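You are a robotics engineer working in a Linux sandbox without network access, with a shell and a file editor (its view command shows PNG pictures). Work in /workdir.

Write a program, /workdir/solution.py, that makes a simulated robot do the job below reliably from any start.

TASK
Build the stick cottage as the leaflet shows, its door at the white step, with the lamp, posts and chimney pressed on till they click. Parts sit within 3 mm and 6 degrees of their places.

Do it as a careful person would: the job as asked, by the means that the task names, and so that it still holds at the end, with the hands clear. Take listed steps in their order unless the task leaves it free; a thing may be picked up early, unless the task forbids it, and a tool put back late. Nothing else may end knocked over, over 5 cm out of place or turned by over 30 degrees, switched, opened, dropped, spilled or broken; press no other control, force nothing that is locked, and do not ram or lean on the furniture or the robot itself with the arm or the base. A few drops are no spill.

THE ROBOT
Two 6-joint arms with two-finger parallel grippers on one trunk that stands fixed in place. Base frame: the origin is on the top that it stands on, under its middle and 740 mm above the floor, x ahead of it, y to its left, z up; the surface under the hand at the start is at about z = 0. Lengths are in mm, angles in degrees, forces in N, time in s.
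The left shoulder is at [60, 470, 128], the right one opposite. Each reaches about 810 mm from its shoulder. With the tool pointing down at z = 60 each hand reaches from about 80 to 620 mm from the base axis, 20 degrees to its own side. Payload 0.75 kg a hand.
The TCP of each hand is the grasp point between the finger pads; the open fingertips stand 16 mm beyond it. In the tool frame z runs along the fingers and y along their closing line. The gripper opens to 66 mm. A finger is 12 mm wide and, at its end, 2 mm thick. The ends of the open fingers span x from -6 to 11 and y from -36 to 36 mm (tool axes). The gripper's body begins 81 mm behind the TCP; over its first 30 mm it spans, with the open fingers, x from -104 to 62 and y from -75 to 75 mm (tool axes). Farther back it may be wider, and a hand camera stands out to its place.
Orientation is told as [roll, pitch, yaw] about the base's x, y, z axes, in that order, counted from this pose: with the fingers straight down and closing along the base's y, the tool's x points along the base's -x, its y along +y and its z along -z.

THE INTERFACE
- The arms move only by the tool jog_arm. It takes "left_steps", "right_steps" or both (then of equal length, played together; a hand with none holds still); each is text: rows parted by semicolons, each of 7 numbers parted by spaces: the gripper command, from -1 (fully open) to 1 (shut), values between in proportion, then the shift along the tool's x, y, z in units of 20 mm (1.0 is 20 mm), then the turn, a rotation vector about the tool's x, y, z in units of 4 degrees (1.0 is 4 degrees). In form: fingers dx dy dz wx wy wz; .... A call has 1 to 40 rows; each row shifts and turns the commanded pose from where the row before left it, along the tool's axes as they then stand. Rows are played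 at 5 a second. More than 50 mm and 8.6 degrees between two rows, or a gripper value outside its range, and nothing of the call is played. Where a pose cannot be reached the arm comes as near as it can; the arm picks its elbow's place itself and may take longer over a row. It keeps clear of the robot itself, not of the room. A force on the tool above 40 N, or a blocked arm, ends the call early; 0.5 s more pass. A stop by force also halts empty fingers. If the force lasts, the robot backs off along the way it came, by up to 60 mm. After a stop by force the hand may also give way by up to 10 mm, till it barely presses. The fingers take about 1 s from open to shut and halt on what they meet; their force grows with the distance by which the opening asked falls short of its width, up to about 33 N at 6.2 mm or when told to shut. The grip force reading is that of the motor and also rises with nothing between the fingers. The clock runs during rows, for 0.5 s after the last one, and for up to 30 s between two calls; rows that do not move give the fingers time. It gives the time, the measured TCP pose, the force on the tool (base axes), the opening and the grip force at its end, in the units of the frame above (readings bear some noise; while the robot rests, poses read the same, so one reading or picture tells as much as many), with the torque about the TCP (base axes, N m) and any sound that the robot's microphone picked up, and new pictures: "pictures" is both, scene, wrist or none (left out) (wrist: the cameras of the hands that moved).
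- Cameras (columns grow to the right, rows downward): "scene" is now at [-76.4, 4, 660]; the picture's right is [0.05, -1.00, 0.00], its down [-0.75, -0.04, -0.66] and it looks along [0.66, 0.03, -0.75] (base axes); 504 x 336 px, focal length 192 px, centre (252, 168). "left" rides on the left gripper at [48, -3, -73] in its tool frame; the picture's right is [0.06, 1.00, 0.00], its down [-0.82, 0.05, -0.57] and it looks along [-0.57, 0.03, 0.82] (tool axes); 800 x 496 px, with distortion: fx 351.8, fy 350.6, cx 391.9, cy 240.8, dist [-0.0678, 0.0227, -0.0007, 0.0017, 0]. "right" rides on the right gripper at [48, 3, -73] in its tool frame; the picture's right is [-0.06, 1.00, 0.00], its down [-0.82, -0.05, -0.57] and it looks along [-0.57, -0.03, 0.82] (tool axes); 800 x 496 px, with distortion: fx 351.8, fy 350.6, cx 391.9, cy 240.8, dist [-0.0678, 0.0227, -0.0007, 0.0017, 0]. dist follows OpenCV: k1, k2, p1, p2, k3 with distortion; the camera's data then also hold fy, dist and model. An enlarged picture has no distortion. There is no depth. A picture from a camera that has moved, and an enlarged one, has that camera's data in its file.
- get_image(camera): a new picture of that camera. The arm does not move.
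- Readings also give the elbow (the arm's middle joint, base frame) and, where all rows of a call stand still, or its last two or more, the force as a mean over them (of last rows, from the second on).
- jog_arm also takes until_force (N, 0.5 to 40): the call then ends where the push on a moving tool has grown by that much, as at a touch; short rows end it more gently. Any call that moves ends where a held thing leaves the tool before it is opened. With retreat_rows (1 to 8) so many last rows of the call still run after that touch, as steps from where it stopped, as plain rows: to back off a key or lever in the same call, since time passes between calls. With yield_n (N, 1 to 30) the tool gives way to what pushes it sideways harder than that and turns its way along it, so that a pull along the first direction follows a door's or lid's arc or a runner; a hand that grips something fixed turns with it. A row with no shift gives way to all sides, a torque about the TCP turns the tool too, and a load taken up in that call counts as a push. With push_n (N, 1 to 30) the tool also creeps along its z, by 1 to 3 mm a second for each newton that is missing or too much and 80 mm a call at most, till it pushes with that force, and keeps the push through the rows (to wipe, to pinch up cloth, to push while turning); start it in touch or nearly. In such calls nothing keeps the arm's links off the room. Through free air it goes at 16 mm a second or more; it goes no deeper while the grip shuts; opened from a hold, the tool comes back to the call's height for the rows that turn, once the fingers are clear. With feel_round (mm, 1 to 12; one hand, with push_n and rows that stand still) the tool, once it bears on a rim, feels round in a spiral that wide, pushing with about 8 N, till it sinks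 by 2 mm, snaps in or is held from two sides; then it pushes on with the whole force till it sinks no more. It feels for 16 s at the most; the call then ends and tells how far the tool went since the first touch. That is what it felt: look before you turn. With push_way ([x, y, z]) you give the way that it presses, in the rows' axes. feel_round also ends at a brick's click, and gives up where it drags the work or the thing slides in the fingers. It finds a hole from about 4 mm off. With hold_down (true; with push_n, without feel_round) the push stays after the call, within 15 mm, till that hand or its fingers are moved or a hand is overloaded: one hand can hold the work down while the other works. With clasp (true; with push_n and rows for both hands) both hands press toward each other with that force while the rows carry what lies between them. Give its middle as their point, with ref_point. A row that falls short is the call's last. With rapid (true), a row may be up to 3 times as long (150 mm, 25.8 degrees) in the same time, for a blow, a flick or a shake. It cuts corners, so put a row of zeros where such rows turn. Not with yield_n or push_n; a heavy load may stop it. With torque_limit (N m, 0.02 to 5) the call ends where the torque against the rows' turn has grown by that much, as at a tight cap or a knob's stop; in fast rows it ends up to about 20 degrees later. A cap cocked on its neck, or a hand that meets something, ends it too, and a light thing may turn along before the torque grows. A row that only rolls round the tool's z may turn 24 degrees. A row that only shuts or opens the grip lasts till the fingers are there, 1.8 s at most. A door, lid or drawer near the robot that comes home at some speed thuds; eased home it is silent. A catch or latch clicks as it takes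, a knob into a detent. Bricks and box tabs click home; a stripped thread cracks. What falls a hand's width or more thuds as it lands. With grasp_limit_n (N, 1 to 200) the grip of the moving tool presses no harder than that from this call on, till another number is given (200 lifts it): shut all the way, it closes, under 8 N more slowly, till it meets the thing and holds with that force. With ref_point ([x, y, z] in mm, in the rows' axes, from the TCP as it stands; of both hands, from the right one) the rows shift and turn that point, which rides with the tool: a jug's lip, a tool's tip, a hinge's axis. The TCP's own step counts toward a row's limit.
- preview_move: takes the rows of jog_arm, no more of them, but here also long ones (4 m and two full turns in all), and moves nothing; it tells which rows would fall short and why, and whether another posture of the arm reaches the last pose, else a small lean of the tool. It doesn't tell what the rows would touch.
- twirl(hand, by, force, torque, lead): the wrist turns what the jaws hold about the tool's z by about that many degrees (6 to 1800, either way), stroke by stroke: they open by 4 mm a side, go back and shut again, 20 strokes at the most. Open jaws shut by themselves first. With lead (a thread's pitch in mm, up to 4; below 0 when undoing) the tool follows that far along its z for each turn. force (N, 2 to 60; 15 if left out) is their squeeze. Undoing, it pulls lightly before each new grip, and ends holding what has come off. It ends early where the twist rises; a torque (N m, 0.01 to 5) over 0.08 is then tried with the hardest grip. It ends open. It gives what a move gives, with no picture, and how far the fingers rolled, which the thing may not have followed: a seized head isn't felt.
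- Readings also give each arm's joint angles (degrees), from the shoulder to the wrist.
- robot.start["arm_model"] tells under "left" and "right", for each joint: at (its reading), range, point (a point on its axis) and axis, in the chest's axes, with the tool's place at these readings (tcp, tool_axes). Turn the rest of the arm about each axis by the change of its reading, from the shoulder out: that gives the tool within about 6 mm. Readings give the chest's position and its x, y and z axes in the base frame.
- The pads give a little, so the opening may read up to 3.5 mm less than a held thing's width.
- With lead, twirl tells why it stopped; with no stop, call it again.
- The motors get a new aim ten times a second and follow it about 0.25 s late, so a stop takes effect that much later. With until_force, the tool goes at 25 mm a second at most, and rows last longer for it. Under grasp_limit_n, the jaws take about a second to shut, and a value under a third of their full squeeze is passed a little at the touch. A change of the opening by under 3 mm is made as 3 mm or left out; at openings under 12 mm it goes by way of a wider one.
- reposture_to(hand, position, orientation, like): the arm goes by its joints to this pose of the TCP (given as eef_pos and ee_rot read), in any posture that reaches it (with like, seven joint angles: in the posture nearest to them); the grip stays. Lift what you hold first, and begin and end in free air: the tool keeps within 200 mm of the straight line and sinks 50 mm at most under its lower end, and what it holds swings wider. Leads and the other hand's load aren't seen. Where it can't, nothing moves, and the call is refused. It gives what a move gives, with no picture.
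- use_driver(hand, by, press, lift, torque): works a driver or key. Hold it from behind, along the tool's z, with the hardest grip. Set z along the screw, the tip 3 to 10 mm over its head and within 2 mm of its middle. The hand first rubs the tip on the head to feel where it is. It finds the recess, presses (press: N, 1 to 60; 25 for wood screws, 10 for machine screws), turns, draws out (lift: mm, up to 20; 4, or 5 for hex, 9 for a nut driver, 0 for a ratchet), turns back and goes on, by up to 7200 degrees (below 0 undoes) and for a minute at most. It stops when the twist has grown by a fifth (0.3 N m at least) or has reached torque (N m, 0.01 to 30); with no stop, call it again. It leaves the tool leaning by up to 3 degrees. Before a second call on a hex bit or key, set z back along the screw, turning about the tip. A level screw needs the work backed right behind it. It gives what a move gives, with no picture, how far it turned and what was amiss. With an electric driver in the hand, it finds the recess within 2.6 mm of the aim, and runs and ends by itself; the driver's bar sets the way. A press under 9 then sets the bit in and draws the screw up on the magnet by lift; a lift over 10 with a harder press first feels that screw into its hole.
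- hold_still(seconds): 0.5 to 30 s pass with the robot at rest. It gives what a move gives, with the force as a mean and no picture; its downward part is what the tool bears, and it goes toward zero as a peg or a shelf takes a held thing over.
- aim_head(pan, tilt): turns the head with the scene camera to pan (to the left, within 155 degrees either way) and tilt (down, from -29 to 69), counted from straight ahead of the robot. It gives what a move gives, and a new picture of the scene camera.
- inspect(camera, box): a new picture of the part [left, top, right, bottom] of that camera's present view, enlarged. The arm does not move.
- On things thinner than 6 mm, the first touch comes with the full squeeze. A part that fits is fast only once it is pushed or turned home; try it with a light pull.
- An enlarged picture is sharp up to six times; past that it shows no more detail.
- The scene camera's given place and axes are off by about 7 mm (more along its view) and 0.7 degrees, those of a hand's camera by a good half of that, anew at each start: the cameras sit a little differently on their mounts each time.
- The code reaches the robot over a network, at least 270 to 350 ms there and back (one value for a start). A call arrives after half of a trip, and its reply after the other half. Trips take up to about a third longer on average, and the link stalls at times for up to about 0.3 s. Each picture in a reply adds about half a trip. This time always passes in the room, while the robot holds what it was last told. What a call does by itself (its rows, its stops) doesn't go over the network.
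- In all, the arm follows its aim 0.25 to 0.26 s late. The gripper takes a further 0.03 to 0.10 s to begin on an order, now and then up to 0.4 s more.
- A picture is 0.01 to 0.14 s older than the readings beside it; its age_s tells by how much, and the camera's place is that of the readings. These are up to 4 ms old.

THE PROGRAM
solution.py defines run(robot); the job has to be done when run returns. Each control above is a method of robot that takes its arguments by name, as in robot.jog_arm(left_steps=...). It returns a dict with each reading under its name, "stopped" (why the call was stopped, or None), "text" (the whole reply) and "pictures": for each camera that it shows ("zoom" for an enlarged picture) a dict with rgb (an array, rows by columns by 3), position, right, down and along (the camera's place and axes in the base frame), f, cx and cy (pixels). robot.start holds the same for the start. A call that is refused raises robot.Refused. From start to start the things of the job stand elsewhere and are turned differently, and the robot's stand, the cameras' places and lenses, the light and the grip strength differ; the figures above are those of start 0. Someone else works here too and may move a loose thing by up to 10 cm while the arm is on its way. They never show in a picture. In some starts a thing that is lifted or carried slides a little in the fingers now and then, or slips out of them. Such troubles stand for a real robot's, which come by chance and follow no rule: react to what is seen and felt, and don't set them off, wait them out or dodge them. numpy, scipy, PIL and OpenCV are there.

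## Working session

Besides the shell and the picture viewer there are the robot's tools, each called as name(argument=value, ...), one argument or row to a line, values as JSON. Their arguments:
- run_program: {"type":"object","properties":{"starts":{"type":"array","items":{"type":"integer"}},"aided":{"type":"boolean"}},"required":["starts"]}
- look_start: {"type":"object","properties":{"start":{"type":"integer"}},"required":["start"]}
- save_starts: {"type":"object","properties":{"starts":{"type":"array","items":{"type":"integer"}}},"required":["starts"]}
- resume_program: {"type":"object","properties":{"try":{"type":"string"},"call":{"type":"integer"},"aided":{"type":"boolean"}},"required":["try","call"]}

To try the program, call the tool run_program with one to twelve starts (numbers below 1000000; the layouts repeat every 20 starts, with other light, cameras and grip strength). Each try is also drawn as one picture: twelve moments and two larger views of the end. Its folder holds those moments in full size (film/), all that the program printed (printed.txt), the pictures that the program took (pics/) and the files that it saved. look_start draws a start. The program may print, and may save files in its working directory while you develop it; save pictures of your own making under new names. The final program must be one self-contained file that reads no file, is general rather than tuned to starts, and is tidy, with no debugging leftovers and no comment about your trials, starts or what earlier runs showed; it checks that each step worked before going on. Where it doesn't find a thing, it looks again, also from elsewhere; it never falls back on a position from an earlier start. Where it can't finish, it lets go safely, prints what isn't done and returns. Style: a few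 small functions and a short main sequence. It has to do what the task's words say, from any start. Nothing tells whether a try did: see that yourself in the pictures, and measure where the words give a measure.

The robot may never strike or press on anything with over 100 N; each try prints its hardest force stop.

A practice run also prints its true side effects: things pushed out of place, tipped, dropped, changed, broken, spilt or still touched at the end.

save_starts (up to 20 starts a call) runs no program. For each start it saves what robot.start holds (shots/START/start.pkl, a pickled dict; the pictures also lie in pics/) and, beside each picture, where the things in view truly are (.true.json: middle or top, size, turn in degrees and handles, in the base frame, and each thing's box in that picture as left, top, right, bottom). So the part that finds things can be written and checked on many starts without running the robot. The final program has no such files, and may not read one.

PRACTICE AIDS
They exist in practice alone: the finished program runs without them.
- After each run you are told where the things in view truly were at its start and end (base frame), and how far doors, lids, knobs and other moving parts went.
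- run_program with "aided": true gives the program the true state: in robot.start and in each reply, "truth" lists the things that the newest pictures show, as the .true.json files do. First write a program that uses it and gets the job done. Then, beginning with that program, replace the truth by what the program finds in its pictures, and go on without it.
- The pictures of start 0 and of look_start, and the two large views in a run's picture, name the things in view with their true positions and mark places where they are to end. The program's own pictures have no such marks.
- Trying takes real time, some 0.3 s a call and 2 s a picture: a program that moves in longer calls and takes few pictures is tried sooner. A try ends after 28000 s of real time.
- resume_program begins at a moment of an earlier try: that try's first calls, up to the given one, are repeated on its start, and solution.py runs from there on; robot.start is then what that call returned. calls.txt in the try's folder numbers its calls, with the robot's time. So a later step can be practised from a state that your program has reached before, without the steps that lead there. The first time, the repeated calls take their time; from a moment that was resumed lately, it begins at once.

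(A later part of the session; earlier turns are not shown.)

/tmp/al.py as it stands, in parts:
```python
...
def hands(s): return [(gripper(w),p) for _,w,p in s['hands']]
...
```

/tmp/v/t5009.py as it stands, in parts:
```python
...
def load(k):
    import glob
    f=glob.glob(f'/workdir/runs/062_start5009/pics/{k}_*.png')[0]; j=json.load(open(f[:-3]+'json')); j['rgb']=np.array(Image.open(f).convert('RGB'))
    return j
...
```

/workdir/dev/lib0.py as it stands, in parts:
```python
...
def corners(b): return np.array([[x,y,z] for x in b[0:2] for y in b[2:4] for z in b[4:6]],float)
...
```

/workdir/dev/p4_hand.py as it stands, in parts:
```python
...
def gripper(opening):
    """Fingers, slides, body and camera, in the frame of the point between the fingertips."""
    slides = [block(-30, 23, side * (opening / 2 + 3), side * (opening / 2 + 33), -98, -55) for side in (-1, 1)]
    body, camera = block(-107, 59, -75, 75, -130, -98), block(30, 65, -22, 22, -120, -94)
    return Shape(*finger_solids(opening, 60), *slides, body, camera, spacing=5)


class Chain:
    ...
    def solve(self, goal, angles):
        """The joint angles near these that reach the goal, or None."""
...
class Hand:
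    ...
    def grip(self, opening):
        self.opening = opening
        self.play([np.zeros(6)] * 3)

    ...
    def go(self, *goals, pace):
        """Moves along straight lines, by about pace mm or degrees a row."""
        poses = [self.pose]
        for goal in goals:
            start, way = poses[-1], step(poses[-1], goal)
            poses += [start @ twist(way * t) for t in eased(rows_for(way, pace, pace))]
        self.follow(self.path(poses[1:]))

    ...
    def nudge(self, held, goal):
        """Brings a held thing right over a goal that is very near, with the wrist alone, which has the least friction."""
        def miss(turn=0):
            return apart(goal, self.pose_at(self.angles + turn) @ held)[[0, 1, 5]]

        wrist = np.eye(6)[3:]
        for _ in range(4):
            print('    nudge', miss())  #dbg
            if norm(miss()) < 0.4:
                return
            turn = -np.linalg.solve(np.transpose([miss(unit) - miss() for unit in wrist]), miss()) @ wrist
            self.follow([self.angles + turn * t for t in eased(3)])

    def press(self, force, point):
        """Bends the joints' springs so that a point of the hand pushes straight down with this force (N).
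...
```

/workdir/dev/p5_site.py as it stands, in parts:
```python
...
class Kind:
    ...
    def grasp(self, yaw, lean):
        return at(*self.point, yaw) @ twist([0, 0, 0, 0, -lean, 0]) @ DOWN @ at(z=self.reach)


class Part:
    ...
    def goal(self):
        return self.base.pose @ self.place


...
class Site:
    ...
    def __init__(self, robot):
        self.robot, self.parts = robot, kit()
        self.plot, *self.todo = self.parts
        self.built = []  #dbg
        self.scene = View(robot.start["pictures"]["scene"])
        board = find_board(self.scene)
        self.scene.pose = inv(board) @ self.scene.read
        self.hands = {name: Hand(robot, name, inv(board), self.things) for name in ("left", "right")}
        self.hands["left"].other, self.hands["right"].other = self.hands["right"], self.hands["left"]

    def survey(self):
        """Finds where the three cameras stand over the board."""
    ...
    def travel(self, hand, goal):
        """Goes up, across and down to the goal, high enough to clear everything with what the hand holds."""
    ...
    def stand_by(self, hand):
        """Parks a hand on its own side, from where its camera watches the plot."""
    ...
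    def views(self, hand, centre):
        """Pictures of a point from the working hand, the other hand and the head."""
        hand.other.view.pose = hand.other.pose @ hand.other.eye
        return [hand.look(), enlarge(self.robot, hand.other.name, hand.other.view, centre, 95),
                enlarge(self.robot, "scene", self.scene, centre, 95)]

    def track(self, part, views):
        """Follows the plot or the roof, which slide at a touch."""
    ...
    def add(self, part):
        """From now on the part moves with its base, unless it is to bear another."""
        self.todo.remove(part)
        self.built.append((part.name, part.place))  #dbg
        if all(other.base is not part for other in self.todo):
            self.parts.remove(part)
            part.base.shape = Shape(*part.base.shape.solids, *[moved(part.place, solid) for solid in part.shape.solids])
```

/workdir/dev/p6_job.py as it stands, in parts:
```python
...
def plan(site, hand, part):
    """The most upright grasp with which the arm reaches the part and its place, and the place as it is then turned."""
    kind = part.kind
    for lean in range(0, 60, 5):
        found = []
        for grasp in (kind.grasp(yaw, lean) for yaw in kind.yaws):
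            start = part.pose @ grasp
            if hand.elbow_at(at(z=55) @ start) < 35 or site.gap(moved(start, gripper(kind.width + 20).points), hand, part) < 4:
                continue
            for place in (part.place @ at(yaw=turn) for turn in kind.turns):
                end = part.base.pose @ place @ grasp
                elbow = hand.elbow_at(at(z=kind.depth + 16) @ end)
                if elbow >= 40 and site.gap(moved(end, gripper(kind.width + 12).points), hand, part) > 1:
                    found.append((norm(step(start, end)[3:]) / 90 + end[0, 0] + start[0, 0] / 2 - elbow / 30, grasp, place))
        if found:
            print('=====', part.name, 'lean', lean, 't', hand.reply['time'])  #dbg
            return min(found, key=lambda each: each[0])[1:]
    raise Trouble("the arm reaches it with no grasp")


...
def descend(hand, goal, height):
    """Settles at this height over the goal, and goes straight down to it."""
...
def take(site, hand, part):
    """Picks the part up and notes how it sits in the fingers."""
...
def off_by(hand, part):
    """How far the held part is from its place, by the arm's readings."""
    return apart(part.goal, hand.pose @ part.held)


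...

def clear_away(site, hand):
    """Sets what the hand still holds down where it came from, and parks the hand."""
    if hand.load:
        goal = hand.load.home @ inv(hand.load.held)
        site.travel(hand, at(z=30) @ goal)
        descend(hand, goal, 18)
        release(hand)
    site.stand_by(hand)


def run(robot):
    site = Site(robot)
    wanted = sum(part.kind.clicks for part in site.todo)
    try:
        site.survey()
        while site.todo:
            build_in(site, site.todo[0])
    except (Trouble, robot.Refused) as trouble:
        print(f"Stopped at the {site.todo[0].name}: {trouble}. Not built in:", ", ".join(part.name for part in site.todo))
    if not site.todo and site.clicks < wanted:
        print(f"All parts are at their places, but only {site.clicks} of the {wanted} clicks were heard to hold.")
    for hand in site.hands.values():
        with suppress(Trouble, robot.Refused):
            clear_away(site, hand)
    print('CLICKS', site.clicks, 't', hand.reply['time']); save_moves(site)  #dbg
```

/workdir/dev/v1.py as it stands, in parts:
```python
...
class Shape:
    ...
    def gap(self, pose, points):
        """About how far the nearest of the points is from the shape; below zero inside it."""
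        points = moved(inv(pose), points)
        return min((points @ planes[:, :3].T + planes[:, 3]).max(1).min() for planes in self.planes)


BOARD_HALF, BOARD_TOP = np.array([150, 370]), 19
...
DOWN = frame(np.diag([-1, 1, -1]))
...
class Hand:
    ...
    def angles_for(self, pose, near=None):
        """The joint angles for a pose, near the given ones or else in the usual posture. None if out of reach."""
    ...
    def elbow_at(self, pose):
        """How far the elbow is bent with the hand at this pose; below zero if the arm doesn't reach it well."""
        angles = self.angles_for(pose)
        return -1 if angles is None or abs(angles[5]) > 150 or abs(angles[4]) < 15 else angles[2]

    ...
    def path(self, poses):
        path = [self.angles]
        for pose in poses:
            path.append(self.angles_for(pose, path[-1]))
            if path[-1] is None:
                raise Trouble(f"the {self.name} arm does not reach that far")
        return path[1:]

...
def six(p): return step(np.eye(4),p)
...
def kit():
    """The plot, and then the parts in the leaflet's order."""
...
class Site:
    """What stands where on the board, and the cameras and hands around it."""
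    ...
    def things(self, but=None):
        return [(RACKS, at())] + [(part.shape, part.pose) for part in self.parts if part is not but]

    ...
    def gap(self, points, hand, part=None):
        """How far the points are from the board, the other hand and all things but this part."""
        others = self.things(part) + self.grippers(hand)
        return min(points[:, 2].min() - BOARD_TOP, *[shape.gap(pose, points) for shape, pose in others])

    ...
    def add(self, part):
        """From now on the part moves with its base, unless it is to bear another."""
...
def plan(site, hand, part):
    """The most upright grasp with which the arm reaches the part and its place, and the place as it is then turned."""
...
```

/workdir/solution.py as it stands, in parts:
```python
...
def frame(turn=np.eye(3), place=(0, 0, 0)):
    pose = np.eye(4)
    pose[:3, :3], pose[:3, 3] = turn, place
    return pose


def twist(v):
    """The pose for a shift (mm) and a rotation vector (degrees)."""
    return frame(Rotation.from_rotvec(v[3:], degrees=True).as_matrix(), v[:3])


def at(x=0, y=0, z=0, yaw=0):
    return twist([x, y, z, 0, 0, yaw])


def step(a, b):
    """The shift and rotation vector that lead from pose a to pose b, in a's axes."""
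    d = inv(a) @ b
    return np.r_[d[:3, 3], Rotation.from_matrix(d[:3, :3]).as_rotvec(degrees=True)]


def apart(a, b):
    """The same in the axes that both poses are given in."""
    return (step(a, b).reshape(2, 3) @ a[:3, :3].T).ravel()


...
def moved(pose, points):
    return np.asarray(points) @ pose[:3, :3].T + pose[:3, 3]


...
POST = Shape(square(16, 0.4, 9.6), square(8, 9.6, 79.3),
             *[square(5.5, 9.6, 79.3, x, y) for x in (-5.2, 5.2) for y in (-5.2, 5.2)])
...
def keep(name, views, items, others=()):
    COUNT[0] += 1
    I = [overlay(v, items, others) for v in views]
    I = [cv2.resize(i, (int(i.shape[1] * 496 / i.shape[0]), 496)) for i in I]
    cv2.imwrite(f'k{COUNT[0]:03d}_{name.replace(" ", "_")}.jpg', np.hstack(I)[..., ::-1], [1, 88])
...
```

```bash
cd /workdir && cp -r dev dev_bak_0050 && python3 - <<'E'
import re
p='/workdir/dev/p4_hand.py'; s=open(p).read()
s=s.replace("""            if norm(miss()) < 0.4:
                return
            turn = -np.linalg.solve(""","""            if (abs(miss()) < [0.7, 0.7, 1.3]).all():
                return
            turn = -0.6 * np.linalg.solve(""")
open(p,'w').write(s)

p='/workdir/dev/p5_site.py'; s=open(p).read()
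s=s.replace("""        self.plot, *self.todo = self.parts
""","""        self.plot, *self.todo = self.parts
        self.posts, self.roof, self.due = [part for part in self.todo if part.shape is POST], self.todo[-1].base, 0
""")
s=s.replace("""        self.todo.remove(part)
""","""        self.todo.remove(part)
        self.due += part.kind.clicks
""")
open(p,'w').write(s)

p='/workdir/dev/p6_job.py'; s=open(p).read()
s=s.replace('''def clear_away(site, hand):''','''def refasten(site, last):
    """Presses the posts down with the fingertips, those near the last part first, till no click is missing.
    If the roof is on, the other hand lifts it off meanwhile."""
    hand, covered = site.hands["left"], site.roof not in site.todo
    print('===== refasten', covered, 't', hand.reply['time'])  #dbg
    if covered:
        site.todo.insert(0, site.roof)
        take(site, hand.other, site.roof)
    site.stand_by(hand.other)
    hand.grip(0)
    for force, post in product((15, 24), sorted(site.posts, key=lambda post: norm(step(last.goal, post.goal)[:2]))):
        if site.clicks < site.due and post not in site.todo:
            tips = frame(post.grasp[:3, :3], (0, 0, POST.corners[:, 2].max())) @ twist([0, 0, 0, 0, -15, 0]) @ at(-5)
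            site.travel(hand, at(z=25) @ post.goal @ tips)
            site.track(site.plot, site.views(hand, post.goal[:3, 3]))
            descend(hand, post.goal @ tips, 10)
            print('  ON', post.name, apart(post.goal @ tips, hand.pose))  #dbg
            hand.press(force, (5, 0, 0))
            print('  PRESSED', force, apart(post.goal @ tips, hand.pose))  #dbg
            keep('pressed', site.views(hand, moved(post.goal, [0, 0, 70])), [(POST, post.goal), (gripper(0), hand.pose)])  #dbg
            hand.go(at(z=25) @ hand.pose, pace=6)
    if covered:
        build_in(site, site.roof)


def clear_away(site, hand):''')
s=s.replace('''    wanted = sum(part.kind.clicks for part in site.todo)
    try:
        site.survey()
        while site.todo:
            build_in(site, site.todo[0])
    except (Trouble, robot.Refused) as trouble:
        print(f"Stopped at the {site.todo[0].name}: {trouble}. Not built in:", ", ".join(part.name for part in site.todo))
    if not site.todo and site.clicks < wanted:
        print(f"All parts are at their places, but only {site.clicks} of the {wanted} clicks were heard to hold.")
''','''    try:
        site.survey()
        for part in list(site.todo):
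            build_in(site, part)
            if site.clicks < site.due:
                refasten(site, part)
    except (Trouble, robot.Refused) as trouble:
        print(f"Stopped at the {site.todo[0].name}: {trouble}. Not built in:", ", ".join(part.name for part in site.todo))
    if site.clicks < site.due:
        print(f"Only {site.clicks} of the {site.due} parts that were pressed on are heard to hold.")
''')
open(p,'w').write(s)
E
cat > dev/xpop.py <<'E'


# ---- test: unclick one post, repair it late, and fake a pop at the end
_release, _refasten, _build_in = release, refasten, build_in
STATE = {'fake': False}
def release(hand):
    victim = ('back right post', 'front right post', 'back left post', 'front left post')[int(abs(hand.robot.start['left_eef_pos'][0]) * 10) % 4]
    if hand.load.name == victim:
        start, pops = hand.pose, hand.pops
        for i in range(1, 14):
            hand.go(at(z=1.5) @ hand.pose, pace=1)
            if hand.pops > pops: break
            hand.press(-3 * i, hand.load.held[:3, 3])
            if hand.pops > pops: break
        print('  PULLED', i, off_by(hand, hand.load))
        hand.go(hand.load.goal @ at(z=2.5) @ inv(hand.load.held), pace=1)
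        print('  LEFT AT', off_by(hand, hand.load))
    _release(hand)
def refasten(site, last):
    if last.name in ('door wall', 'chimney'):
        _refasten(site, last)
def build_in(site, part):
    _build_in(site, part)
    if part.name == 'chimney':
        site.hands['left'].pops += 1
E
./mk xpop.py && python3 -m py_compile solution.py
```

```text
(no output)
```

run_program(
  starts=[6015,6006],
)

```text
start 6015: the program ran to its end; ended at 790 s after 378 calls; force stops 0; side effects: none; picture: runs/070_start6015/film.png
truly, at the start (base frame, mm): cottage plot middle [214.0, -20.0, 29.0], turned -90.0 degrees; plain wall middle [276.0, 285.0, 54.0], turned 0.0 degrees; window wall middle [159.0, 225.0, 54.0], turned 0.0 degrees; window wall middle [276.0, -335.0, 54.0], turned 0.0 degrees; door wall middle [159.0, -335.0, 54.0], turned 0.0 degrees; cottage roof middle [259.0, -215.0, 50.0], turned -90.0 degrees; battery puck lamp middle [124.0, -170.0, 32.0], turned -90.0 degrees; grooved post middle [169.0, 105.0, 59.0], turned -90.0 degrees; grooved post middle [259.0, 105.0, 59.0], turned -90.0 degrees; grooved post middle [169.0, 160.0, 59.0], turned -90.0 degrees; grooved post middle [259.0, 160.0, 59.0], turned -90.0 degrees; chimney stack middle [124.0, -255.0, 34.0], turned -90.0 degrees; stick cottage leaflet middle [490.0, -65.0, 133.0], turned -92.0 degrees; blue craft board middle [214.0, -20.0, 16.0], turned -90.0 degrees
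truly, at the end (base frame, mm): cottage plot middle [211.0, -16.0, 29.0], turned -92.0 degrees; plain wall middle [256.0, -17.0, 68.0], turned -92.0 degrees; window wall middle [212.0, 29.0, 68.0], turned -2.0 degrees; window wall middle [210.0, -61.0, 68.0], turned -1.0 degrees; door wall middle [167.0, -14.0, 68.0], turned 89.0 degrees; cottage roof middle [211.0, -17.0, 125.0], turned -92.0 degrees; battery puck lamp middle [211.0, -16.0, 46.0], turned -84.0 degrees; grooved post middle [165.0, -60.0, 63.0], turned -91.0 degrees; grooved post middle [255.0, -62.0, 63.0], turned -91.0 degrees; grooved post middle [168.0, 30.0, 63.0], turned -90.0 degrees; grooved post middle [257.0, 28.0, 63.0], turned -91.0 degrees; chimney stack middle [154.0, -316.0, 34.0], turned -67.0 degrees; blue craft board middle [214.0, -20.0, 16.0], turned -90.0 degrees; stick cottage leaflet middle [490.0, -65.0, 133.0], turned -92.0 degrees
lot plot [-2.36  4.21 -1.79] 1 0.75
     held change [-0.18  0.08 -0.2   0.04  0.11  0.06] 0.87 5
   by sight   [-0.47  0.52  0.17  0.02  0.01 -0.13]
  in [-0.14 -0.82 57.29 -0.11 -0.18  0.26]
     plot plot [-2.73  3.12 -1.18] 1 0.76
     held change [-0.31 -0.01 -0.16 -0.    0.12  0.05] 0.78 1
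  in by sight [ 0.33  0.44 57.11 -0.24 -0.16 -0.3 ]
  ends [-40.05  -0.1   57.27  40.95  -0.53  56.94]
  down [ 0.13  1.29  1.98  0.4   0.12 -0.07]
     plot plot [-2.63  3.78 -1.57] 1 0.74
  FINAL door wall [0.02 0.35 0.38 0.36 0.37 0.24] 0.95
===== roof lean 0 t 691.8
  seen [ 0.11 -0.35  0.01 -0.25 -0.01 -0.  ] 0.88 0.0
  seen [-0.07  0.19 -0.16  0.11 -0.02 -0.1 ] 0.86 0.0
  at grasp [ 0.91  0.1  -1.8   0.22  0.17 -0.  ]
  held [-0.22  0.92 -0.92  0.2   0.33 -0.01] w 5.0
     plot plot [-2.75  3.67 -1.7 ] 1 0.72
     held change [ 0.46  0.88 -4.02  0.98 -0.32 -0.12] 0.78 5
   by sight   [-1.43 -0.12 -5.51 -1.03  0.35 -0.07]
   by reading [-1.11 -1.05 -0.42  0.05  0.38 -0.01]
   by reading [ 1.66 -0.33  1.62  0.22  0.08  0.08]
   by reading [-1.18  0.14  0.79  0.43  0.06  0.22]
   by reading [ 0.82 -0.86 -0.37  0.2   0.08  0.41]
   by reading [-0.98  0.48 -1.05  0.23  0.38  0.3 ]
   by reading [ 1.66 -1.03 -0.14  0.3  -0.13  0.23]
   by reading [-1.72  0.6  -0.9   0.23  0.17  0.31]
   by reading [1.24 0.16 1.54 0.12 0.08 0.06]
   by reading [ 0.25 -0.02 -0.06  0.14  0.08 -0.01]
     plot plot [-2.69  3.73 -1.69] 1 0.75
     held change [ 0.    0.23 -0.    0.39 -0.06  0.04] 0.79 5
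   by sight   [ 0.33 -0.09  0.02 -0.24  0.16 -0.04]
  in [-0.63 -0.04  1.49  0.14 -0.15  0.16]
     plot plot [-2.62  3.77 -1.58] 1 0.76
     held change [ 0.05  0.02  0.24  0.04 -0.01 -0.04] 0.79 1
  in by sight [-0.63 -0.07  1.77  0.19 -0.15 -0.01]
  down [-0.63 -0.07  1.77  0.19 -0.15 -0.01]
     plot plot [-2.68  3.75 -1.64] 1 0.77
  FINAL roof [-0.57 -0.55  0.44  0.05 -0.14  0.07] 0.81
===== chimney lean 0 t 771.7
  seen [-1.69  4.66 -0.06  0.14 -0.43  0.64] 0.28 0.221
Setback with the chimney: it is not where it was. Looking again.
  find chimney [(array([ -80.4 , -237.75,   -0.83]), 0.17, 0.26), (array([ -59.79, -295.86,   22.76]), 0.82, 0.0), (array([ -59.76, -295.83,   23.2 ]), 0.82, 0.0), (array([ -59.72, -295.81,   23.8 ]), 0.81, 0.0), (array([ -59.41, -295.76,   25.8 ]), 0.71, 0.0), (array([ -58.36, -294.05,   41.21]), 0.47, 0.0), (array([ -63.78, -293.88,   75.36]), 0.16, 0.02)]
Stopped at the chimney: the arm reaches it with no grasp. Not built in: chimney
CLICKS 5 t 788.6

start 6006: the program ran to its end; ended at 997 s after 484 calls; force stops 0; side effects: none; picture: runs/070_start6006/film.png
truly, at the start (base frame, mm): cottage plot middle [364.0, -20.0, 29.0], turned -90.0 degrees; plain wall middle [426.0, 285.0, 54.0], turned 0.0 degrees; window wall middle [309.0, 225.0, 54.0], turned 0.0 degrees; window wall middle [426.0, -335.0, 54.0], turned 0.0 degrees; door wall middle [309.0, -335.0, 54.0], turned 0.0 degrees; cottage roof middle [409.0, -215.0, 50.0], turned -90.0 degrees; battery puck lamp middle [274.0, -170.0, 32.0], turned -90.0 degrees; grooved post middle [319.0, 105.0, 59.0], turned -90.0 degrees; grooved post middle [409.0, 105.0, 59.0], turned -90.0 degrees; grooved post middle [319.0, 160.0, 59.0], turned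 -90.0 degrees; grooved post middle [409.0, 160.0, 59.0], turned -90.0 degrees; chimney stack middle [274.0, -255.0, 34.0], turned -90.0 degrees; blue craft board middle [364.0, -20.0, 16.0], turned -90.0 degrees; stick cottage leaflet middle [638.0, -30.0, 133.0], turned -93.0 degrees
truly, at the end (base frame, mm): cottage plot middle [361.0, -10.0, 29.0], turned -89.0 degrees; plain wall middle [406.0, -9.0, 68.0], turned -89.0 degrees; window wall middle [361.0, 35.0, 68.0], turned 1.0 degrees; window wall middle [362.0, -55.0, 68.0], turned 0.0 degrees; door wall middle [316.0, -10.0, 68.0], turned 91.0 degrees; cottage roof middle [361.0, -11.0, 125.0], turned -89.0 degrees; battery puck lamp middle [361.0, -10.0, 46.0], turned -90.0 degrees; grooved post middle [317.0, -55.0, 63.0], turned -88.0 degrees; grooved post middle [407.0, -54.0, 63.0], turned -89.0 degrees; grooved post middle [316.0, 35.0, 63.0], turned -90.0 degrees; grooved post middle [406.0, 36.0, 63.0], turned -90.0 degrees; chimney stack middle [362.0, -42.0, 160.0], turned -89.0 degrees; blue craft board middle [364.0, -20.0, 16.0], turned -90.0 degrees; stick cottage leaflet middle [638.0, -30.0, 133.0], turned -93.0 degrees
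 0.04 -0.07 -0.09  0.11  0.16 -0.06] 0.91 0.0
  seen [-0.16 -0.06 -0.16 -0.13  0.02  0.13] 0.95 0.0
  at grasp [-0.65 -0.81  0.13  0.11  0.1   0.09]
  held [ 0.14  0.12  0.55 -0.07 -0.68 -0.1 ] w 16.8
     plot roof [-2.79 10.3   0.32] 1 0.77
     held change [-0.23  0.23  0.34  0.32  0.39 -0.26] 0.85 5
   by sight   [  0.25  -0.25 -10.07  -0.11  -0.16   0.32]
   by reading [-1.1  -0.36  0.67  0.08  0.03  0.09]
   by reading [ 0.11 -0.17  0.19  0.28  0.03 -0.02]
     plot roof [-2.49 10.3   0.36] 1 0.77
     held change [ 0.17 -0.01  0.02 -0.03 -0.06  0.17] 0.83 5
   by sight   [ 0.31 -0.19  0.15  0.33  0.09 -0.15]
  in [-1.11  0.23  7.86 -0.03 -0.39  0.2 ]
  STIRRED [-0.58 -0.05  3.61 -0.21  0.51  0.29]
     plot roof [-3.04 10.21  0.22] 1 0.78
     held change [ 0.04 -0.03 -0.   -0.04 -0.01 -0.19] 0.78 1
  in by sight [ 0.11  0.01  3.62 -0.26  0.48  0.22]
  down [ 0.11  0.01  3.62 -0.26  0.48  0.22]
  press 5 [-0.56  0.42  3.15 -0.25  0.88  0.22]
     plot plot [-2.05 10.13  0.3 ] 1 0.79
     plot roof [-3.28 10.37  0.22] 1 0.78
  ROOF OFF [-1.22  0.25 -0.08] chimney [-1.58  0.56  3.15 -0.27  0.88  0.14]
    nudge [-1.58  0.56  0.14]
    nudge [0.25 0.8  0.04]
    nudge [-1.08 -0.33  0.15]
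    nudge [0.75 0.01 0.06]
     plot plot [-2.05 10.13  0.32] 1 0.78
     plot roof [-2.08 10.09  0.84] 1 0.79
  ROOF NOW [-0.03 -0.04  0.52] chimney [-0.17 -0.23  2.19 -0.48  0.6   0.03] plot [-2.05 10.13  0.32]
      !! 875.6 None ['heard: snap'] w 16.7
  press 15 [ 0.33  0.21 -0.1  -0.38  0.6   0.02]
     plot roof [-2.15  9.81  0.85] 1 0.79
  FINAL chimney [-0.12  0.03  0.19  0.05  0.15 -0.51] 0.86
     plot plot [-2.02 10.14  0.3 ] 1 0.8
     plot roof [-2.19  9.78  0.82] 1 0.79
  ROOF END [-0.17 -0.36  0.52] plot [-2.02 10.14  0.3 ] leans [-0.02 -0.01]
===== refasten True t 880.1
===== roof lean 15 t 880.1
  seen [-0.47 -0.07 -0.09 -0.04 -0.01  0.11] 0.9 0.0
  seen [ 0.05  0.26 -0.18  0.02  0.04 -0.11] 0.89 0.0
  at grasp [-0.4  -0.01 -0.44 -0.04  0.11  0.06]
  held [ 0.13 -0.48 -0.47 -0.01 -0.   -0.25] w 5.0
     plot plot [-2.92 10.17  0.61] 1 0.73
  ON back right post [-0.07 -0.02  2.19  0.43 -0.19 -0.26]
  PRESSED 15 [-0.   -0.39  1.77  0.52 -0.04 -0.39]
     plot plot [-2.78 10.27  0.68] 1 0.72
  ON front right post [-1.2  -1.57  0.99 -0.31  0.07 -0.36]
  PRESSED 15 [-0.66 -2.04  1.19 -0.21 -0.01 -0.5 ]
Stopped at the roof: the left arm does not reach that far. Not built in: roof
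Only 5 of the 6 parts that were pressed on are heard to hold.
CLICKS 5 t 996.8
```

```bash
cd /workdir && for d in runs/070_start6015 runs/070_start6006; do echo "## $d"; grep -a "=====\|PULLED\|LEFT AT\|!!\|  ON \|PRESSED\|AGAIN\|Setback" $d/printed.txt | cut -c1-120 | tr -s ' '; done; ls runs/070_start6006 | grep -i press; ls /tmp/v/*.py | tr '\n' ' '; ls shots | tr '\n' ' '
```

```text
## runs/070_start6015
===== lamp lean 0 t 19.4
 !! 66.2 None ['heard: snap'] w 38.2
===== back right post lean 5 t 80.0
 !! 132.9 None ['heard: snap'] w 15.2
===== front right post lean 0 t 137.0
 !! 218.5 None ['heard: snap'] w 15.2
===== back left post lean 0 t 222.7
 !! 304.2 None ['heard: snap'] w 15.2
 PULLED 13 [-1.88 13.74 11.13 3.86 0.67 0.75]
 LEFT AT [-0.8 1.39 0.69 0.65 0.22 0.08]
===== front left post lean 0 t 368.9
 !! 416.0 None ['heard: snap'] w 15.2
===== plain wall lean 0 t 420.1
===== left window wall lean 0 t 479.3
===== right window wall lean 0 t 557.3
===== door wall lean 0 t 631.1
===== roof lean 0 t 691.8
===== chimney lean 0 t 771.7
Setback with the chimney: it is not where it was. Looking again.
## runs/070_start6006
===== lamp lean 0 t 19.2
 !! 71.0 None ['heard: snap'] w 38.5
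===== back right post lean 30 t 84.8
 !! 172.0 None ['heard: snap'] w 15.1
===== front right post lean 15 t 176.0
 !! 244.3 None ['heard: snap'] w 15.1
===== back left post lean 0 t 248.3
 !! 308.8 None ['heard: snap'] w 15.1
 PULLED 13 [ 3.37 5.25 14.39 2.23 0.61 -0.32]
 LEFT AT [1.26 1.34 1.16 0.63 0.23 0.1 ]
===== front left post lean 0 t 371.3
 !! 458.1 None ['heard: snap'] w 15.2
===== plain wall lean 25 t 462.1
===== left window wall lean 0 t 523.8
===== right window wall lean 0 t 596.0
===== door wall lean 5 t 653.0
===== roof lean 10 t 727.6
===== chimney lean 0 t 806.6
 !! 875.6 None ['heard: snap'] w 16.7
===== refasten True t 880.1
===== roof lean 15 t 880.1
 ON back right post [-0.07 -0.02 2.19 0.43 -0.19 -0.26]
 PRESSED 15 [-0. -0.39 1.77 0.52 -0.04 -0.39]
 ON front right post [-1.2 -1.57 0.99 -0.31 0.07 -0.36]
 PRESSED 15 [-0.66 -2.04 1.19 -0.21 -0.01 -0.5 ]
k052_pressed.jpg
k053_pressed.jpg
/tmp/v/faces.py /tmp/v/lint.py /tmp/v/sheet.py /tmp/v/t5009.py /tmp/v/wallstat.py 0 1 10 1040 1041 1042 1043 1044 1045 1046 1047 1048 1049 1050 1051 1052 1053 1054 1055 1056 1057 1058 1059 11 12 13 14 15 16 17 18 19 2 20 2011 21 22 23 24 25 26 27 28 29 3 30 31 32 33 34 35 36 37 38 39 4 5 6 7 8 84673 9 
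```

```bash
cd /workdir && cat py; cat /tmp/v/t5009.py | head -30; python3 - <<'E'
import json,glob
for i in range(20):
    f=sorted(glob.glob(f'/workdir/shots/{i}/pics/*scene*.true.json'))
    T=json.load(open(f[0]))
    T=T if isinstance(T,list) else T.get('things',T)
    print(i,[ (t.get('centre') or t.get('middle'),t.get('yaw')) for t in T if 'board' in t['name']])
E
```

```text
#!/bin/bash
PYTHONPATH=$PYTHONPATH:/workdir/dev:/workdir exec python3 "$@"
import sys,json; sys.path.insert(0,'/workdir/dev')
from v1 import *
import v1
from PIL import Image
def load(k):
    import glob
    f=glob.glob(f'/workdir/runs/062_start5009/pics/{k}_*.png')[0]; j=json.load(open(f[:-3]+'json')); j['rgb']=np.array(Image.open(f).convert('RGB'))
    return j
print({k:v for k,v in load('308').items() if k!='rgb'})
board=at(314,80,0)
parts=kit(); plot=parts[0]; by={p.name:p for p in parts}
plot.pose=at(-5,0,19)
for p in parts[1:9]:
    plot.shape=Shape(*plot.shape.solids,*[moved(p.place,s) for s in p.shape.solids])
left=[plot,by['door wall'],by['roof'],by['chimney']]
def things(but=None): return [(RACKS,at())]+[(p.shape,p.pose) for p in left if p is not but]
eye=inv(TIP)@frame(Rotation.from_matrix(np.array([[-0.06,1,0],[-0.82,-0.05,-0.57],[-0.57,-0.03,0.82]]).T).as_matrix(),[48,3,-73])
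nominal=by['roof'].pose; true=at(-8,-237,19,2)
V={}
by['roof'].pose=true
for k in ('304','308','313','314'):
    v=View(load(k)); v.pose=inv(board)@v.read; print(k,locate(v,things()) is not None, six(v.pose)[:3]); V[k]=v
def check(tag):
    for k in ('304','308'):
        v=V[k]; w=by['door wall']; others=things(w)+[(gripper(24),v.pose@inv(eye))]
        pose,share=fit(w.shape,w.pose,[3,3,.3,.5,.5,3],[v],others)
        print(tag,k,step(w.pose,pose),round(share,2),round(misfit(v,w.shape,pose,others),3))
by['roof'].pose=nominal; check('roof at old place')
for name in ('roof','chimney'):
    part=by[name]; home=level(part.pose,BOARD_TOP); turns=[home@at(yaw=y) for y in range(0,part.kind.turns.step,15)]
0 [([367.0, -6.0, 16.0], -89.0)]
1 [([315.0, 52.0, 16.0], -90.0)]
2 [([317.0, 17.0, 16.0], -89.0)]
3 [([364.0, -70.0, 16.0], -90.0)]
4 [([364.0, 80.0, 16.0], -90.0)]
5 [([264.0, -20.0, 16.0], -90.0)]
6 [([364.0, -20.0, 16.0], -90.0)]
7 [([264.0, 30.0, 16.0], -90.0)]
8 [([264.0, -20.0, 16.0], -90.0)]
9 [([314.0, 80.0, 16.0], -90.0)]
10 [([314.0, -20.0, 16.0], -90.0)]
11 [([364.0, 30.0, 16.0], -90.0)]
12 [([367.0, 65.0, 16.0], -89.0)]
13 [([364.0, 80.0, 16.0], -90.0)]
14 [([314.0, 30.0, 16.0], -90.0)]
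15 [([214.0, -20.0, 16.0], -90.0)]
16 [([314.0, 30.0, 16.0], -90.0)]
17 [([314.0, 30.0, 16.0], -90.0)]
18 [([364.0, -20.0, 16.0], -90.0)]
19 [([216.0, 39.0, 16.0], -89.0)]
```

View /workdir/runs/070_start6006/k053_pressed.jpg

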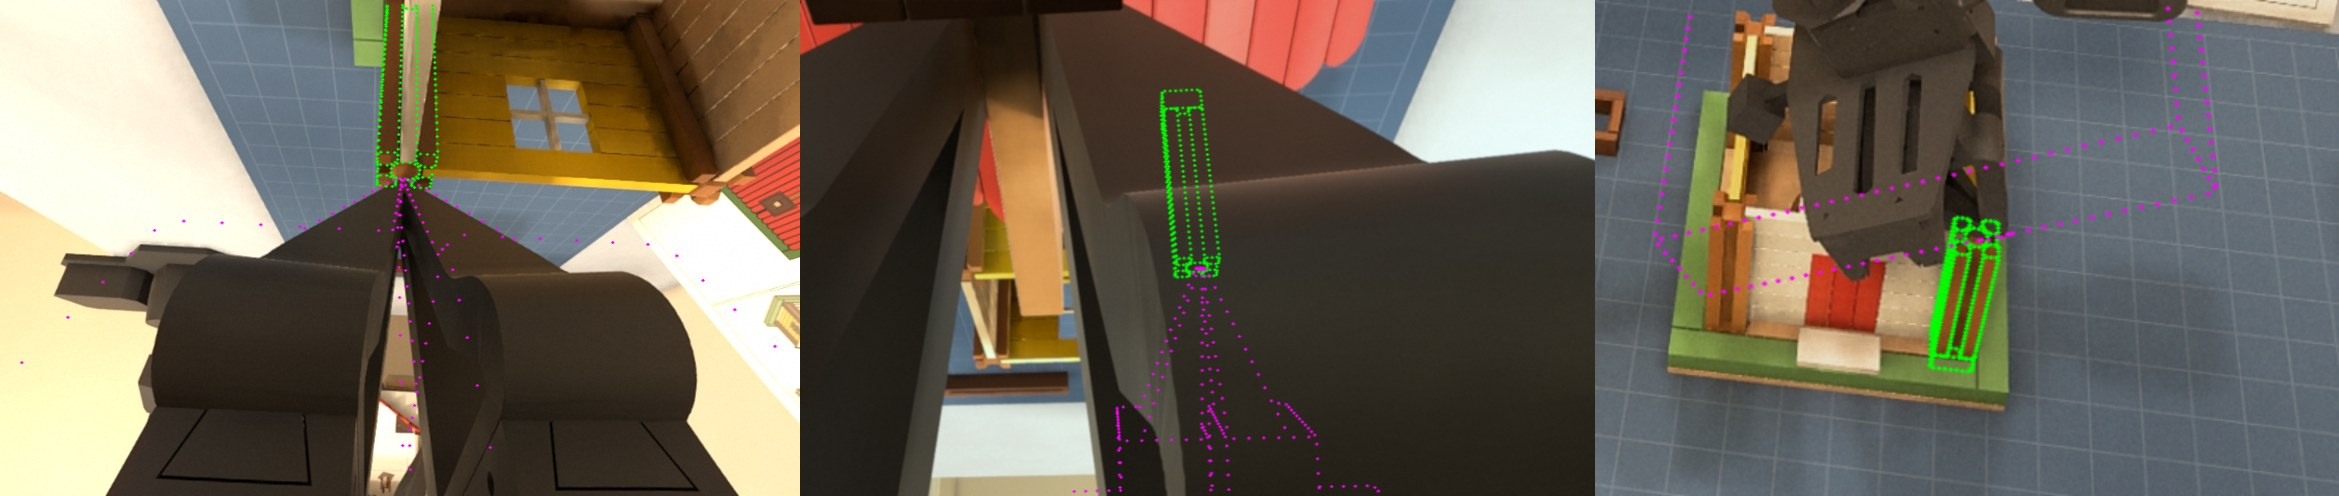

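```bash
cd /workdir && cat > /tmp/v/mc.py <<'E'
import sys,pickle,io,contextlib,time
from v1 import *
import v1
class R:
    def __init__(s,n): s.start=pickle.load(open(f'/workdir/shots/{n}/start.pkl','rb'))
def fresh(site,upto):
    site.parts=kit(); site.plot,*site.todo=site.parts; site.built=[]; site.due=0
    site.posts=[p for p in site.todo if p.shape is POST]; site.roof=site.todo[-1].base
    by={p.name:p for p in site.parts}
    for p in list(site.todo):
        if p.name==upto: break
        p.pose=p.goal; site.add(p)
    return by
def park(site):
    for h in site.hands.values():
        side=1 if h.name=='left' else -1
        h.angles=h.angles_for(at(0,280*side,150,-90*side)@twist([0,0,0,0,-20,0])@DOWN)
def scatter(site,p,rng):
    while True:
        d,a=rng.uniform(40,100),rng.uniform(0,2*np.pi)
        pose=at(d*np.cos(a),d*np.sin(a))@p.pose@at(yaw=rng.uniform(-30,30))
        P=moved(pose,p.shape.points)
        if (abs(P[:,:2])>BOARD_HALF).any(): continue
        if min(s.gap(q,P) for s,q in site.things(p))<0.3: continue
        if min(p.shape.gap(pose,moved(q,s.points)) for s,q in site.things(p))<0.3: continue
        p.pose=pose; return
if __name__=='__main__':
    rng=np.random.default_rng(int(sys.argv[1])); out={}
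    for n in map(int,sys.argv[3:]):
        site=Site(R(n)); park(site)
        for target,mover in (('lamp','lamp'),('lamp','roof'),('lamp','chimney'),('chimney','chimney'),('roof','roof'),('door wall','roof'),('right window wall','roof')):
            by=fresh(site,target); home=by[mover].pose; place=by[target].place
            for k in range(int(sys.argv[2])):
                by[mover].pose=home; scatter(site,by[mover],rng)
                buf=io.StringIO()
                try:
                    with contextlib.redirect_stdout(buf): plan(site,site.hands['right'],by[target])
                    res=buf.getvalue().split('lean')[1].split(' t ')[0].strip()
                except Trouble: res='FAIL'; print(n,target,mover,six(by[mover].pose)[[0,1,5]],flush=True)
                out.setdefault((target,mover),[]).append(res)
    from collections import Counter
    for k,v in out.items(): print(k,sorted(Counter(v).items()))
E
./mk; export OMP_NUM_THREADS=1; time ( (./py /tmp/v/mc.py 1 12 15 4 6 19 > /tmp/v/mc1.txt &  ./py /tmp/v/mc.py 2 12 3 10 5 9 > /tmp/v/mc2.txt; wait) ); cat /tmp/v/mc1.txt /tmp/v/mc2.txt
```

```text
6 chimney chimney [ -58.15 -293.83  -22.24]
('lamp', 'lamp') [('0', 36), ('20', 12)]
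('lamp', 'roof') [('0', 36), ('20', 12)]
('lamp', 'chimney') [('0', 36), ('20', 12)]
('chimney', 'chimney') [('0', 24), ('25', 12), ('5', 11), ('FAIL', 1)]
('roof', 'roof') [('0', 12), ('10', 24), ('30', 12)]
('door wall', 'roof') [('0', 12), ('25', 12), ('5', 24)]
('right window wall', 'roof') [('0', 36), ('30', 12)]
3 chimney chimney [ -99.18 -292.94  -23.65]
9 chimney chimney [ -59.88 -296.11  -14.67]
('lamp', 'lamp') [('0', 36), ('15', 12)]
('lamp', 'roof') [('0', 36), ('15', 12)]
('lamp', 'chimney') [('0', 36), ('15', 12)]
('chimney', 'chimney') [('0', 35), ('20', 11), ('FAIL', 2)]
('roof', 'roof') [('0', 24), ('25', 12), ('5', 12)]
('door wall', 'roof') [('0', 36), ('20', 12)]
('right window wall', 'roof') [('0', 36), ('25', 12)]
real	6m22.651s
user	11m22.441s
sys	0m3.548s
```

```bash
cd /workdir && python3 - <<'E'
p='/workdir/dev/p6_job.py'; s=open(p).read()
s=s.replace('''    """The most upright grasp with which the arm reaches the part and its place, and the place as it is then turned."""
    kind = part.kind
    for lean in range(0, 60, 5):
        found = []
        for grasp in (kind.grasp(yaw, lean) for yaw in kind.yaws):
            start = part.pose @ grasp
            if hand.elbow_at(at(z=55) @ start) < 35 or site.gap(moved(start, gripper(kind.width + 20).points), hand, part) < 4:
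''','''    """The most upright grasp with which the arm reaches the part and its place, and the place as it is then turned.
    A part that stands too close by another thing is taken higher up."""
    kind = part.kind
    for (lift, room), lean in product([(0, 4), (0.75 * kind.reach, 0)], range(0, 60, 5)):
        found = []
        for grasp in (at(z=lift) @ kind.grasp(yaw, lean) for yaw in kind.yaws):
            start = part.pose @ grasp
            if hand.elbow_at(at(z=55) @ start) < 35 or site.gap(moved(start, gripper(kind.width + 20).points), hand, part) < room:
''')
s=s.replace("""print('=====', part.name, 'lean', lean, 't',""","""print('=====', part.name, 'lean', lean, lift or '', 't',""")
s=s.replace('''    hand.grip(0)
    for force, post in product((15, 24), sorted(site.posts, key=lambda post: norm(step(last.goal, post.goal)[:2]))):
        if site.clicks < site.due and post not in site.todo:
            tips = frame(post.grasp[:3, :3], (0, 0, POST.corners[:, 2].max())) @ twist([0, 0, 0, 0, -15, 0]) @ at(-5)
''','''    hand.grip(0)
    leaning = [at(0, 0, POST.corners[:, 2].max(), yaw) @ twist([0, 0, 0, 0, -30, 0]) @ DOWN @ at(-5) for yaw in range(0, 360, 30)]
    for force, post in product((15, 24), sorted(site.posts, key=lambda post: norm(step(last.goal, post.goal)[:2]))):
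        if site.clicks < site.due and post not in site.todo:
            tips = max(leaning, key=lambda tips: hand.elbow_at(at(z=25) @ post.goal @ tips))
''')
open(p,'w').write(s)
E
./mk; cat > /tmp/v/mc2.py <<'E'
import sys; sys.path.insert(0,'/tmp/v')
from mc import *
leaning = [at(0, 0, 79.3, yaw) @ twist([0, 0, 0, 0, -30, 0]) @ DOWN @ at(-5) for yaw in range(0, 360, 30)]
for n in (0,3,4,5,6,12,15,19):
    site=Site(R(n)); park(site); by=fresh(site,'chimney'); h=site.hands['left']
    row=[]
    for post in site.posts:
        e=[h.elbow_at(at(z=25)@post.goal@t) for t in leaning]; t=leaning[int(np.argmax(e))]
        row.append((round(max(e)),30*int(np.argmax(e)),h.angles_for(post.goal@t).round().astype(int).tolist()))
    print(n,row)
    for xy in ((-58.15,-293.83,-22.24),(-99.18,-292.94,-23.65),(-59.88,-296.11,-14.67)):
        by['chimney'].pose=at(xy[0],xy[1],19,xy[2]); plan(site,site.hands['right'],by['chimney'])
E
OMP_NUM_THREADS=1 ./py /tmp/v/mc2.py
```

```text
0 [(60, 300, [54, 35, 64, 4, 52, -7]), (77, 300, [63, 25, 80, -2, 45, 4]), (84, 300, [47, 21, 87, 9, 43, -17]), (99, 300, [57, 11, 102, 2, 37, -4])]
===== chimney lean 15 6.0 t 0.0
===== chimney lean 15 6.0 t 0.0
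===== chimney lean 15 6.0 t 0.0Traceback (most recent call last):
  File "/tmp/v/mc2.py", line 9, in <module>
    row.append((round(max(e)),30*int(np.argmax(e)),h.angles_for(post.goal@t).round().astype(int).tolist()))
                                                   ^^^^^^^^^^^^^^^^^^^^^^^^^^^^^^^
AttributeError: 'NoneType' object has no attribute 'round'
```

```bash
cd /workdir && python3 - <<'E'
p='/workdir/dev/p6_job.py'; s=open(p).read()
a=s.index('def refasten('); b=s.index('def clear_away(')
s=s[:a]+'''def press_post(site, hand, post, force):
    """Presses on the top of a post with an edge of the shut fingertips, as upright as the arm reaches it."""
    def elbow(tips):
        return hand.elbow_at(at(z=25) @ post.goal @ tips)

    for lean in (15, 30, 45, 55):
        tips = max((at(z=POST.corners[:, 2].max(), yaw=yaw) @ twist([0, 0, 0, 0, -lean, 0]) @ DOWN @ at(-5)
                    for yaw in range(0, 360, 30)), key=elbow)
        if elbow(tips) > 40:
            break
    hand.grip(0)
    site.travel(hand, at(z=25) @ post.goal @ tips)
    site.track(site.plot, site.views(hand, post.goal[:3, 3]))
    descend(hand, post.goal @ tips, 10)
    print('  ON', post.name, lean, apart(post.goal @ tips, hand.pose))  #dbg
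    hand.press(force, (5, 0, 0))
    print('  PRESSED', force, apart(post.goal @ tips, hand.pose))  #dbg
    keep('pressed', site.views(hand, moved(post.goal, [0, 0, 70])), [(POST, post.goal), (gripper(0), hand.pose)])  #dbg
    hand.go(at(z=25) @ hand.pose, pace=6)


def refasten(site, last):
    """A post has popped loose: presses the posts down, those near the last part first, till no click is missing.
    If the roof is on, the other hand lifts it off meanwhile."""
    hand, covered = site.hands["left"], site.roof not in site.todo
    print('===== refasten', covered, 't', hand.reply['time'])  #dbg
    if covered:
        site.todo.insert(0, site.roof)
        take(site, hand.other, site.roof)
    site.stand_by(hand.other)
    for force, post in product((15, 24), sorted(site.posts, key=lambda post: norm(step(last.goal, post.goal)[:2]))):
        if site.clicks < site.due and post not in site.todo:
            with suppress(Trouble):
                press_post(site, hand, post, force)
    if covered:
        build_in(site, site.roof)


'''+s[b:]
open(p,'w').write(s)
E
./mk; cat > /tmp/v/mc2.py <<'E'
import sys; sys.path.insert(0,'/tmp/v')
from mc import *
for n in (0,3,4,5,6,12,15,19):
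    site=Site(R(n)); park(site); by=fresh(site,'chimney'); h=site.hands['left']
    row=[]
    for post in site.posts:
        for lean in (15,30,45,55):
            leaning = [at(0, 0, 79.3, yaw) @ twist([0, 0, 0, 0, -lean, 0]) @ DOWN @ at(-5) for yaw in range(0, 360, 30)]
            e=[h.elbow_at(at(z=25)@post.goal@t) for t in leaning]; t=leaning[int(np.argmax(e))]
            if max(e)>40: break
        row.append((lean,round(max(e)),30*int(np.argmax(e)),round(site.gap(moved(post.goal@t,gripper(0).points[gripper(0).points[:,2]<-20]),h),1)))
    print(n,row)
    for xy in ((-58.15,-293.83,-22.24),(-99.18,-292.94,-23.65),(-59.88,-296.11,-14.67)):
        by['chimney'].pose=at(xy[0],xy[1],19,xy[2]); plan(site,site.hands['right'],by['chimney'])
E
OMP_NUM_THREADS=1 ./py /tmp/v/mc2.py
cat > dev/xpop.py <<'E'


# ---- test: leave one post unclicked, repair it late, and fake a pop at the end
_send_home, _refasten, _build_in = send_home, refasten, build_in
def send_home(site, hand, part, clicks):
    victim = ('back right post', 'front right post', 'back left post', 'front left post')[int(abs(hand.robot.start['left_eef_pos'][0]) * 10) % 4]
    if part.name == victim:
        hand.press(5, part.held[:3, 3])
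        print('  LEFT AT', off_by(hand, part))
        hand.snaps += 1; hand.pops += 1
    else:
        _send_home(site, hand, part, clicks)
def refasten(site, last):
    if last.name in ('door wall', 'chimney'):
        _refasten(site, last)
def build_in(site, part):
    _build_in(site, part)
    if part.name == 'chimney':
        site.hands['left'].pops += 1
E
./mk xpop.py && python3 -m py_compile solution.py
```

```text
0 [(30, 60, 300, np.float64(-3.9)), (15, 54, 300, np.float64(6.7)), (15, 64, 300, np.float64(-1.2)), (15, 82, 300, np.float64(6.7))]
===== chimney lean 15 6.0 t 0.0
===== chimney lean 15 6.0 t 0.0
===== chimney lean 15 6.0 t 0.0
3 [(45, 57, 300, np.float64(-8.2)), (30, 49, 300, np.float64(6.4)), (30, 65, 300, np.float64(-0.8)), (15, 59, 300, np.float64(6.7))]
===== chimney lean 0 6.0 t 0.0
===== chimney lean 0 6.0 t 0.0
===== chimney lean 0 6.0 t 0.0
4 [(15, 63, 300, np.float64(-0.9)), (15, 81, 300, np.float64(6.7)), (15, 85, 300, np.float64(-1.2)), (15, 101, 300, np.float64(6.7))]
===== chimney lean 25 6.0 t 0.0
===== chimney lean 25 6.0 t 0.0
===== chimney lean 25 6.0 t 0.0
5 [(15, 51, 300, np.float64(-0.9)), (15, 64, 300, np.float64(6.7)), (15, 81, 300, np.float64(-1.2)), (15, 91, 300, np.float64(6.7))]
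===== chimney lean 0 6.0 t 0.0
===== chimney lean 0 6.0 t 0.0
===== chimney lean 0 6.0 t 0.0
6 [(30, 54, 300, np.float64(-3.9)), (15, 46, 300, np.float64(6.7)), (15, 59, 300, np.float64(-1.2)), (15, 78, 300, np.float64(6.7))]
===== chimney lean 5 6.0 t 0.0
===== chimney lean 5 6.0 t 0.0
===== chimney lean 5 6.0 t 0.0
12 [(15, 45, 300, np.float64(-0.9)), (15, 68, 300, np.float64(6.7)), (15, 74, 300, np.float64(-1.2)), (15, 91, 300, np.float64(6.7))]
===== chimney lean 25 6.0 t 0.0
===== chimney lean 25 6.0 t 0.0
===== chimney lean 25 6.0 t 0.0
15 [(15, 50, 300, np.float64(-0.9)), (15, 61, 270, np.float64(4.0)), (15, 82, 300, np.float64(-1.2)), (15, 90, 270, np.float64(4.0))]
===== chimney lean 0 6.0 t 0.0
===== chimney lean 0 6.0 t 0.0
===== chimney lean 0 6.0 t 0.0
19 [(15, 74, 300, np.float64(-0.9)), (15, 83, 270, np.float64(4.0)), (15, 97, 300, np.float64(-1.2)), (15, 105, 300, np.float64(6.7))]
===== chimney lean 0 6.0 t 0.0
===== chimney lean 0 6.0 t 0.0
===== chimney lean 0 6.0 t 0.0
```

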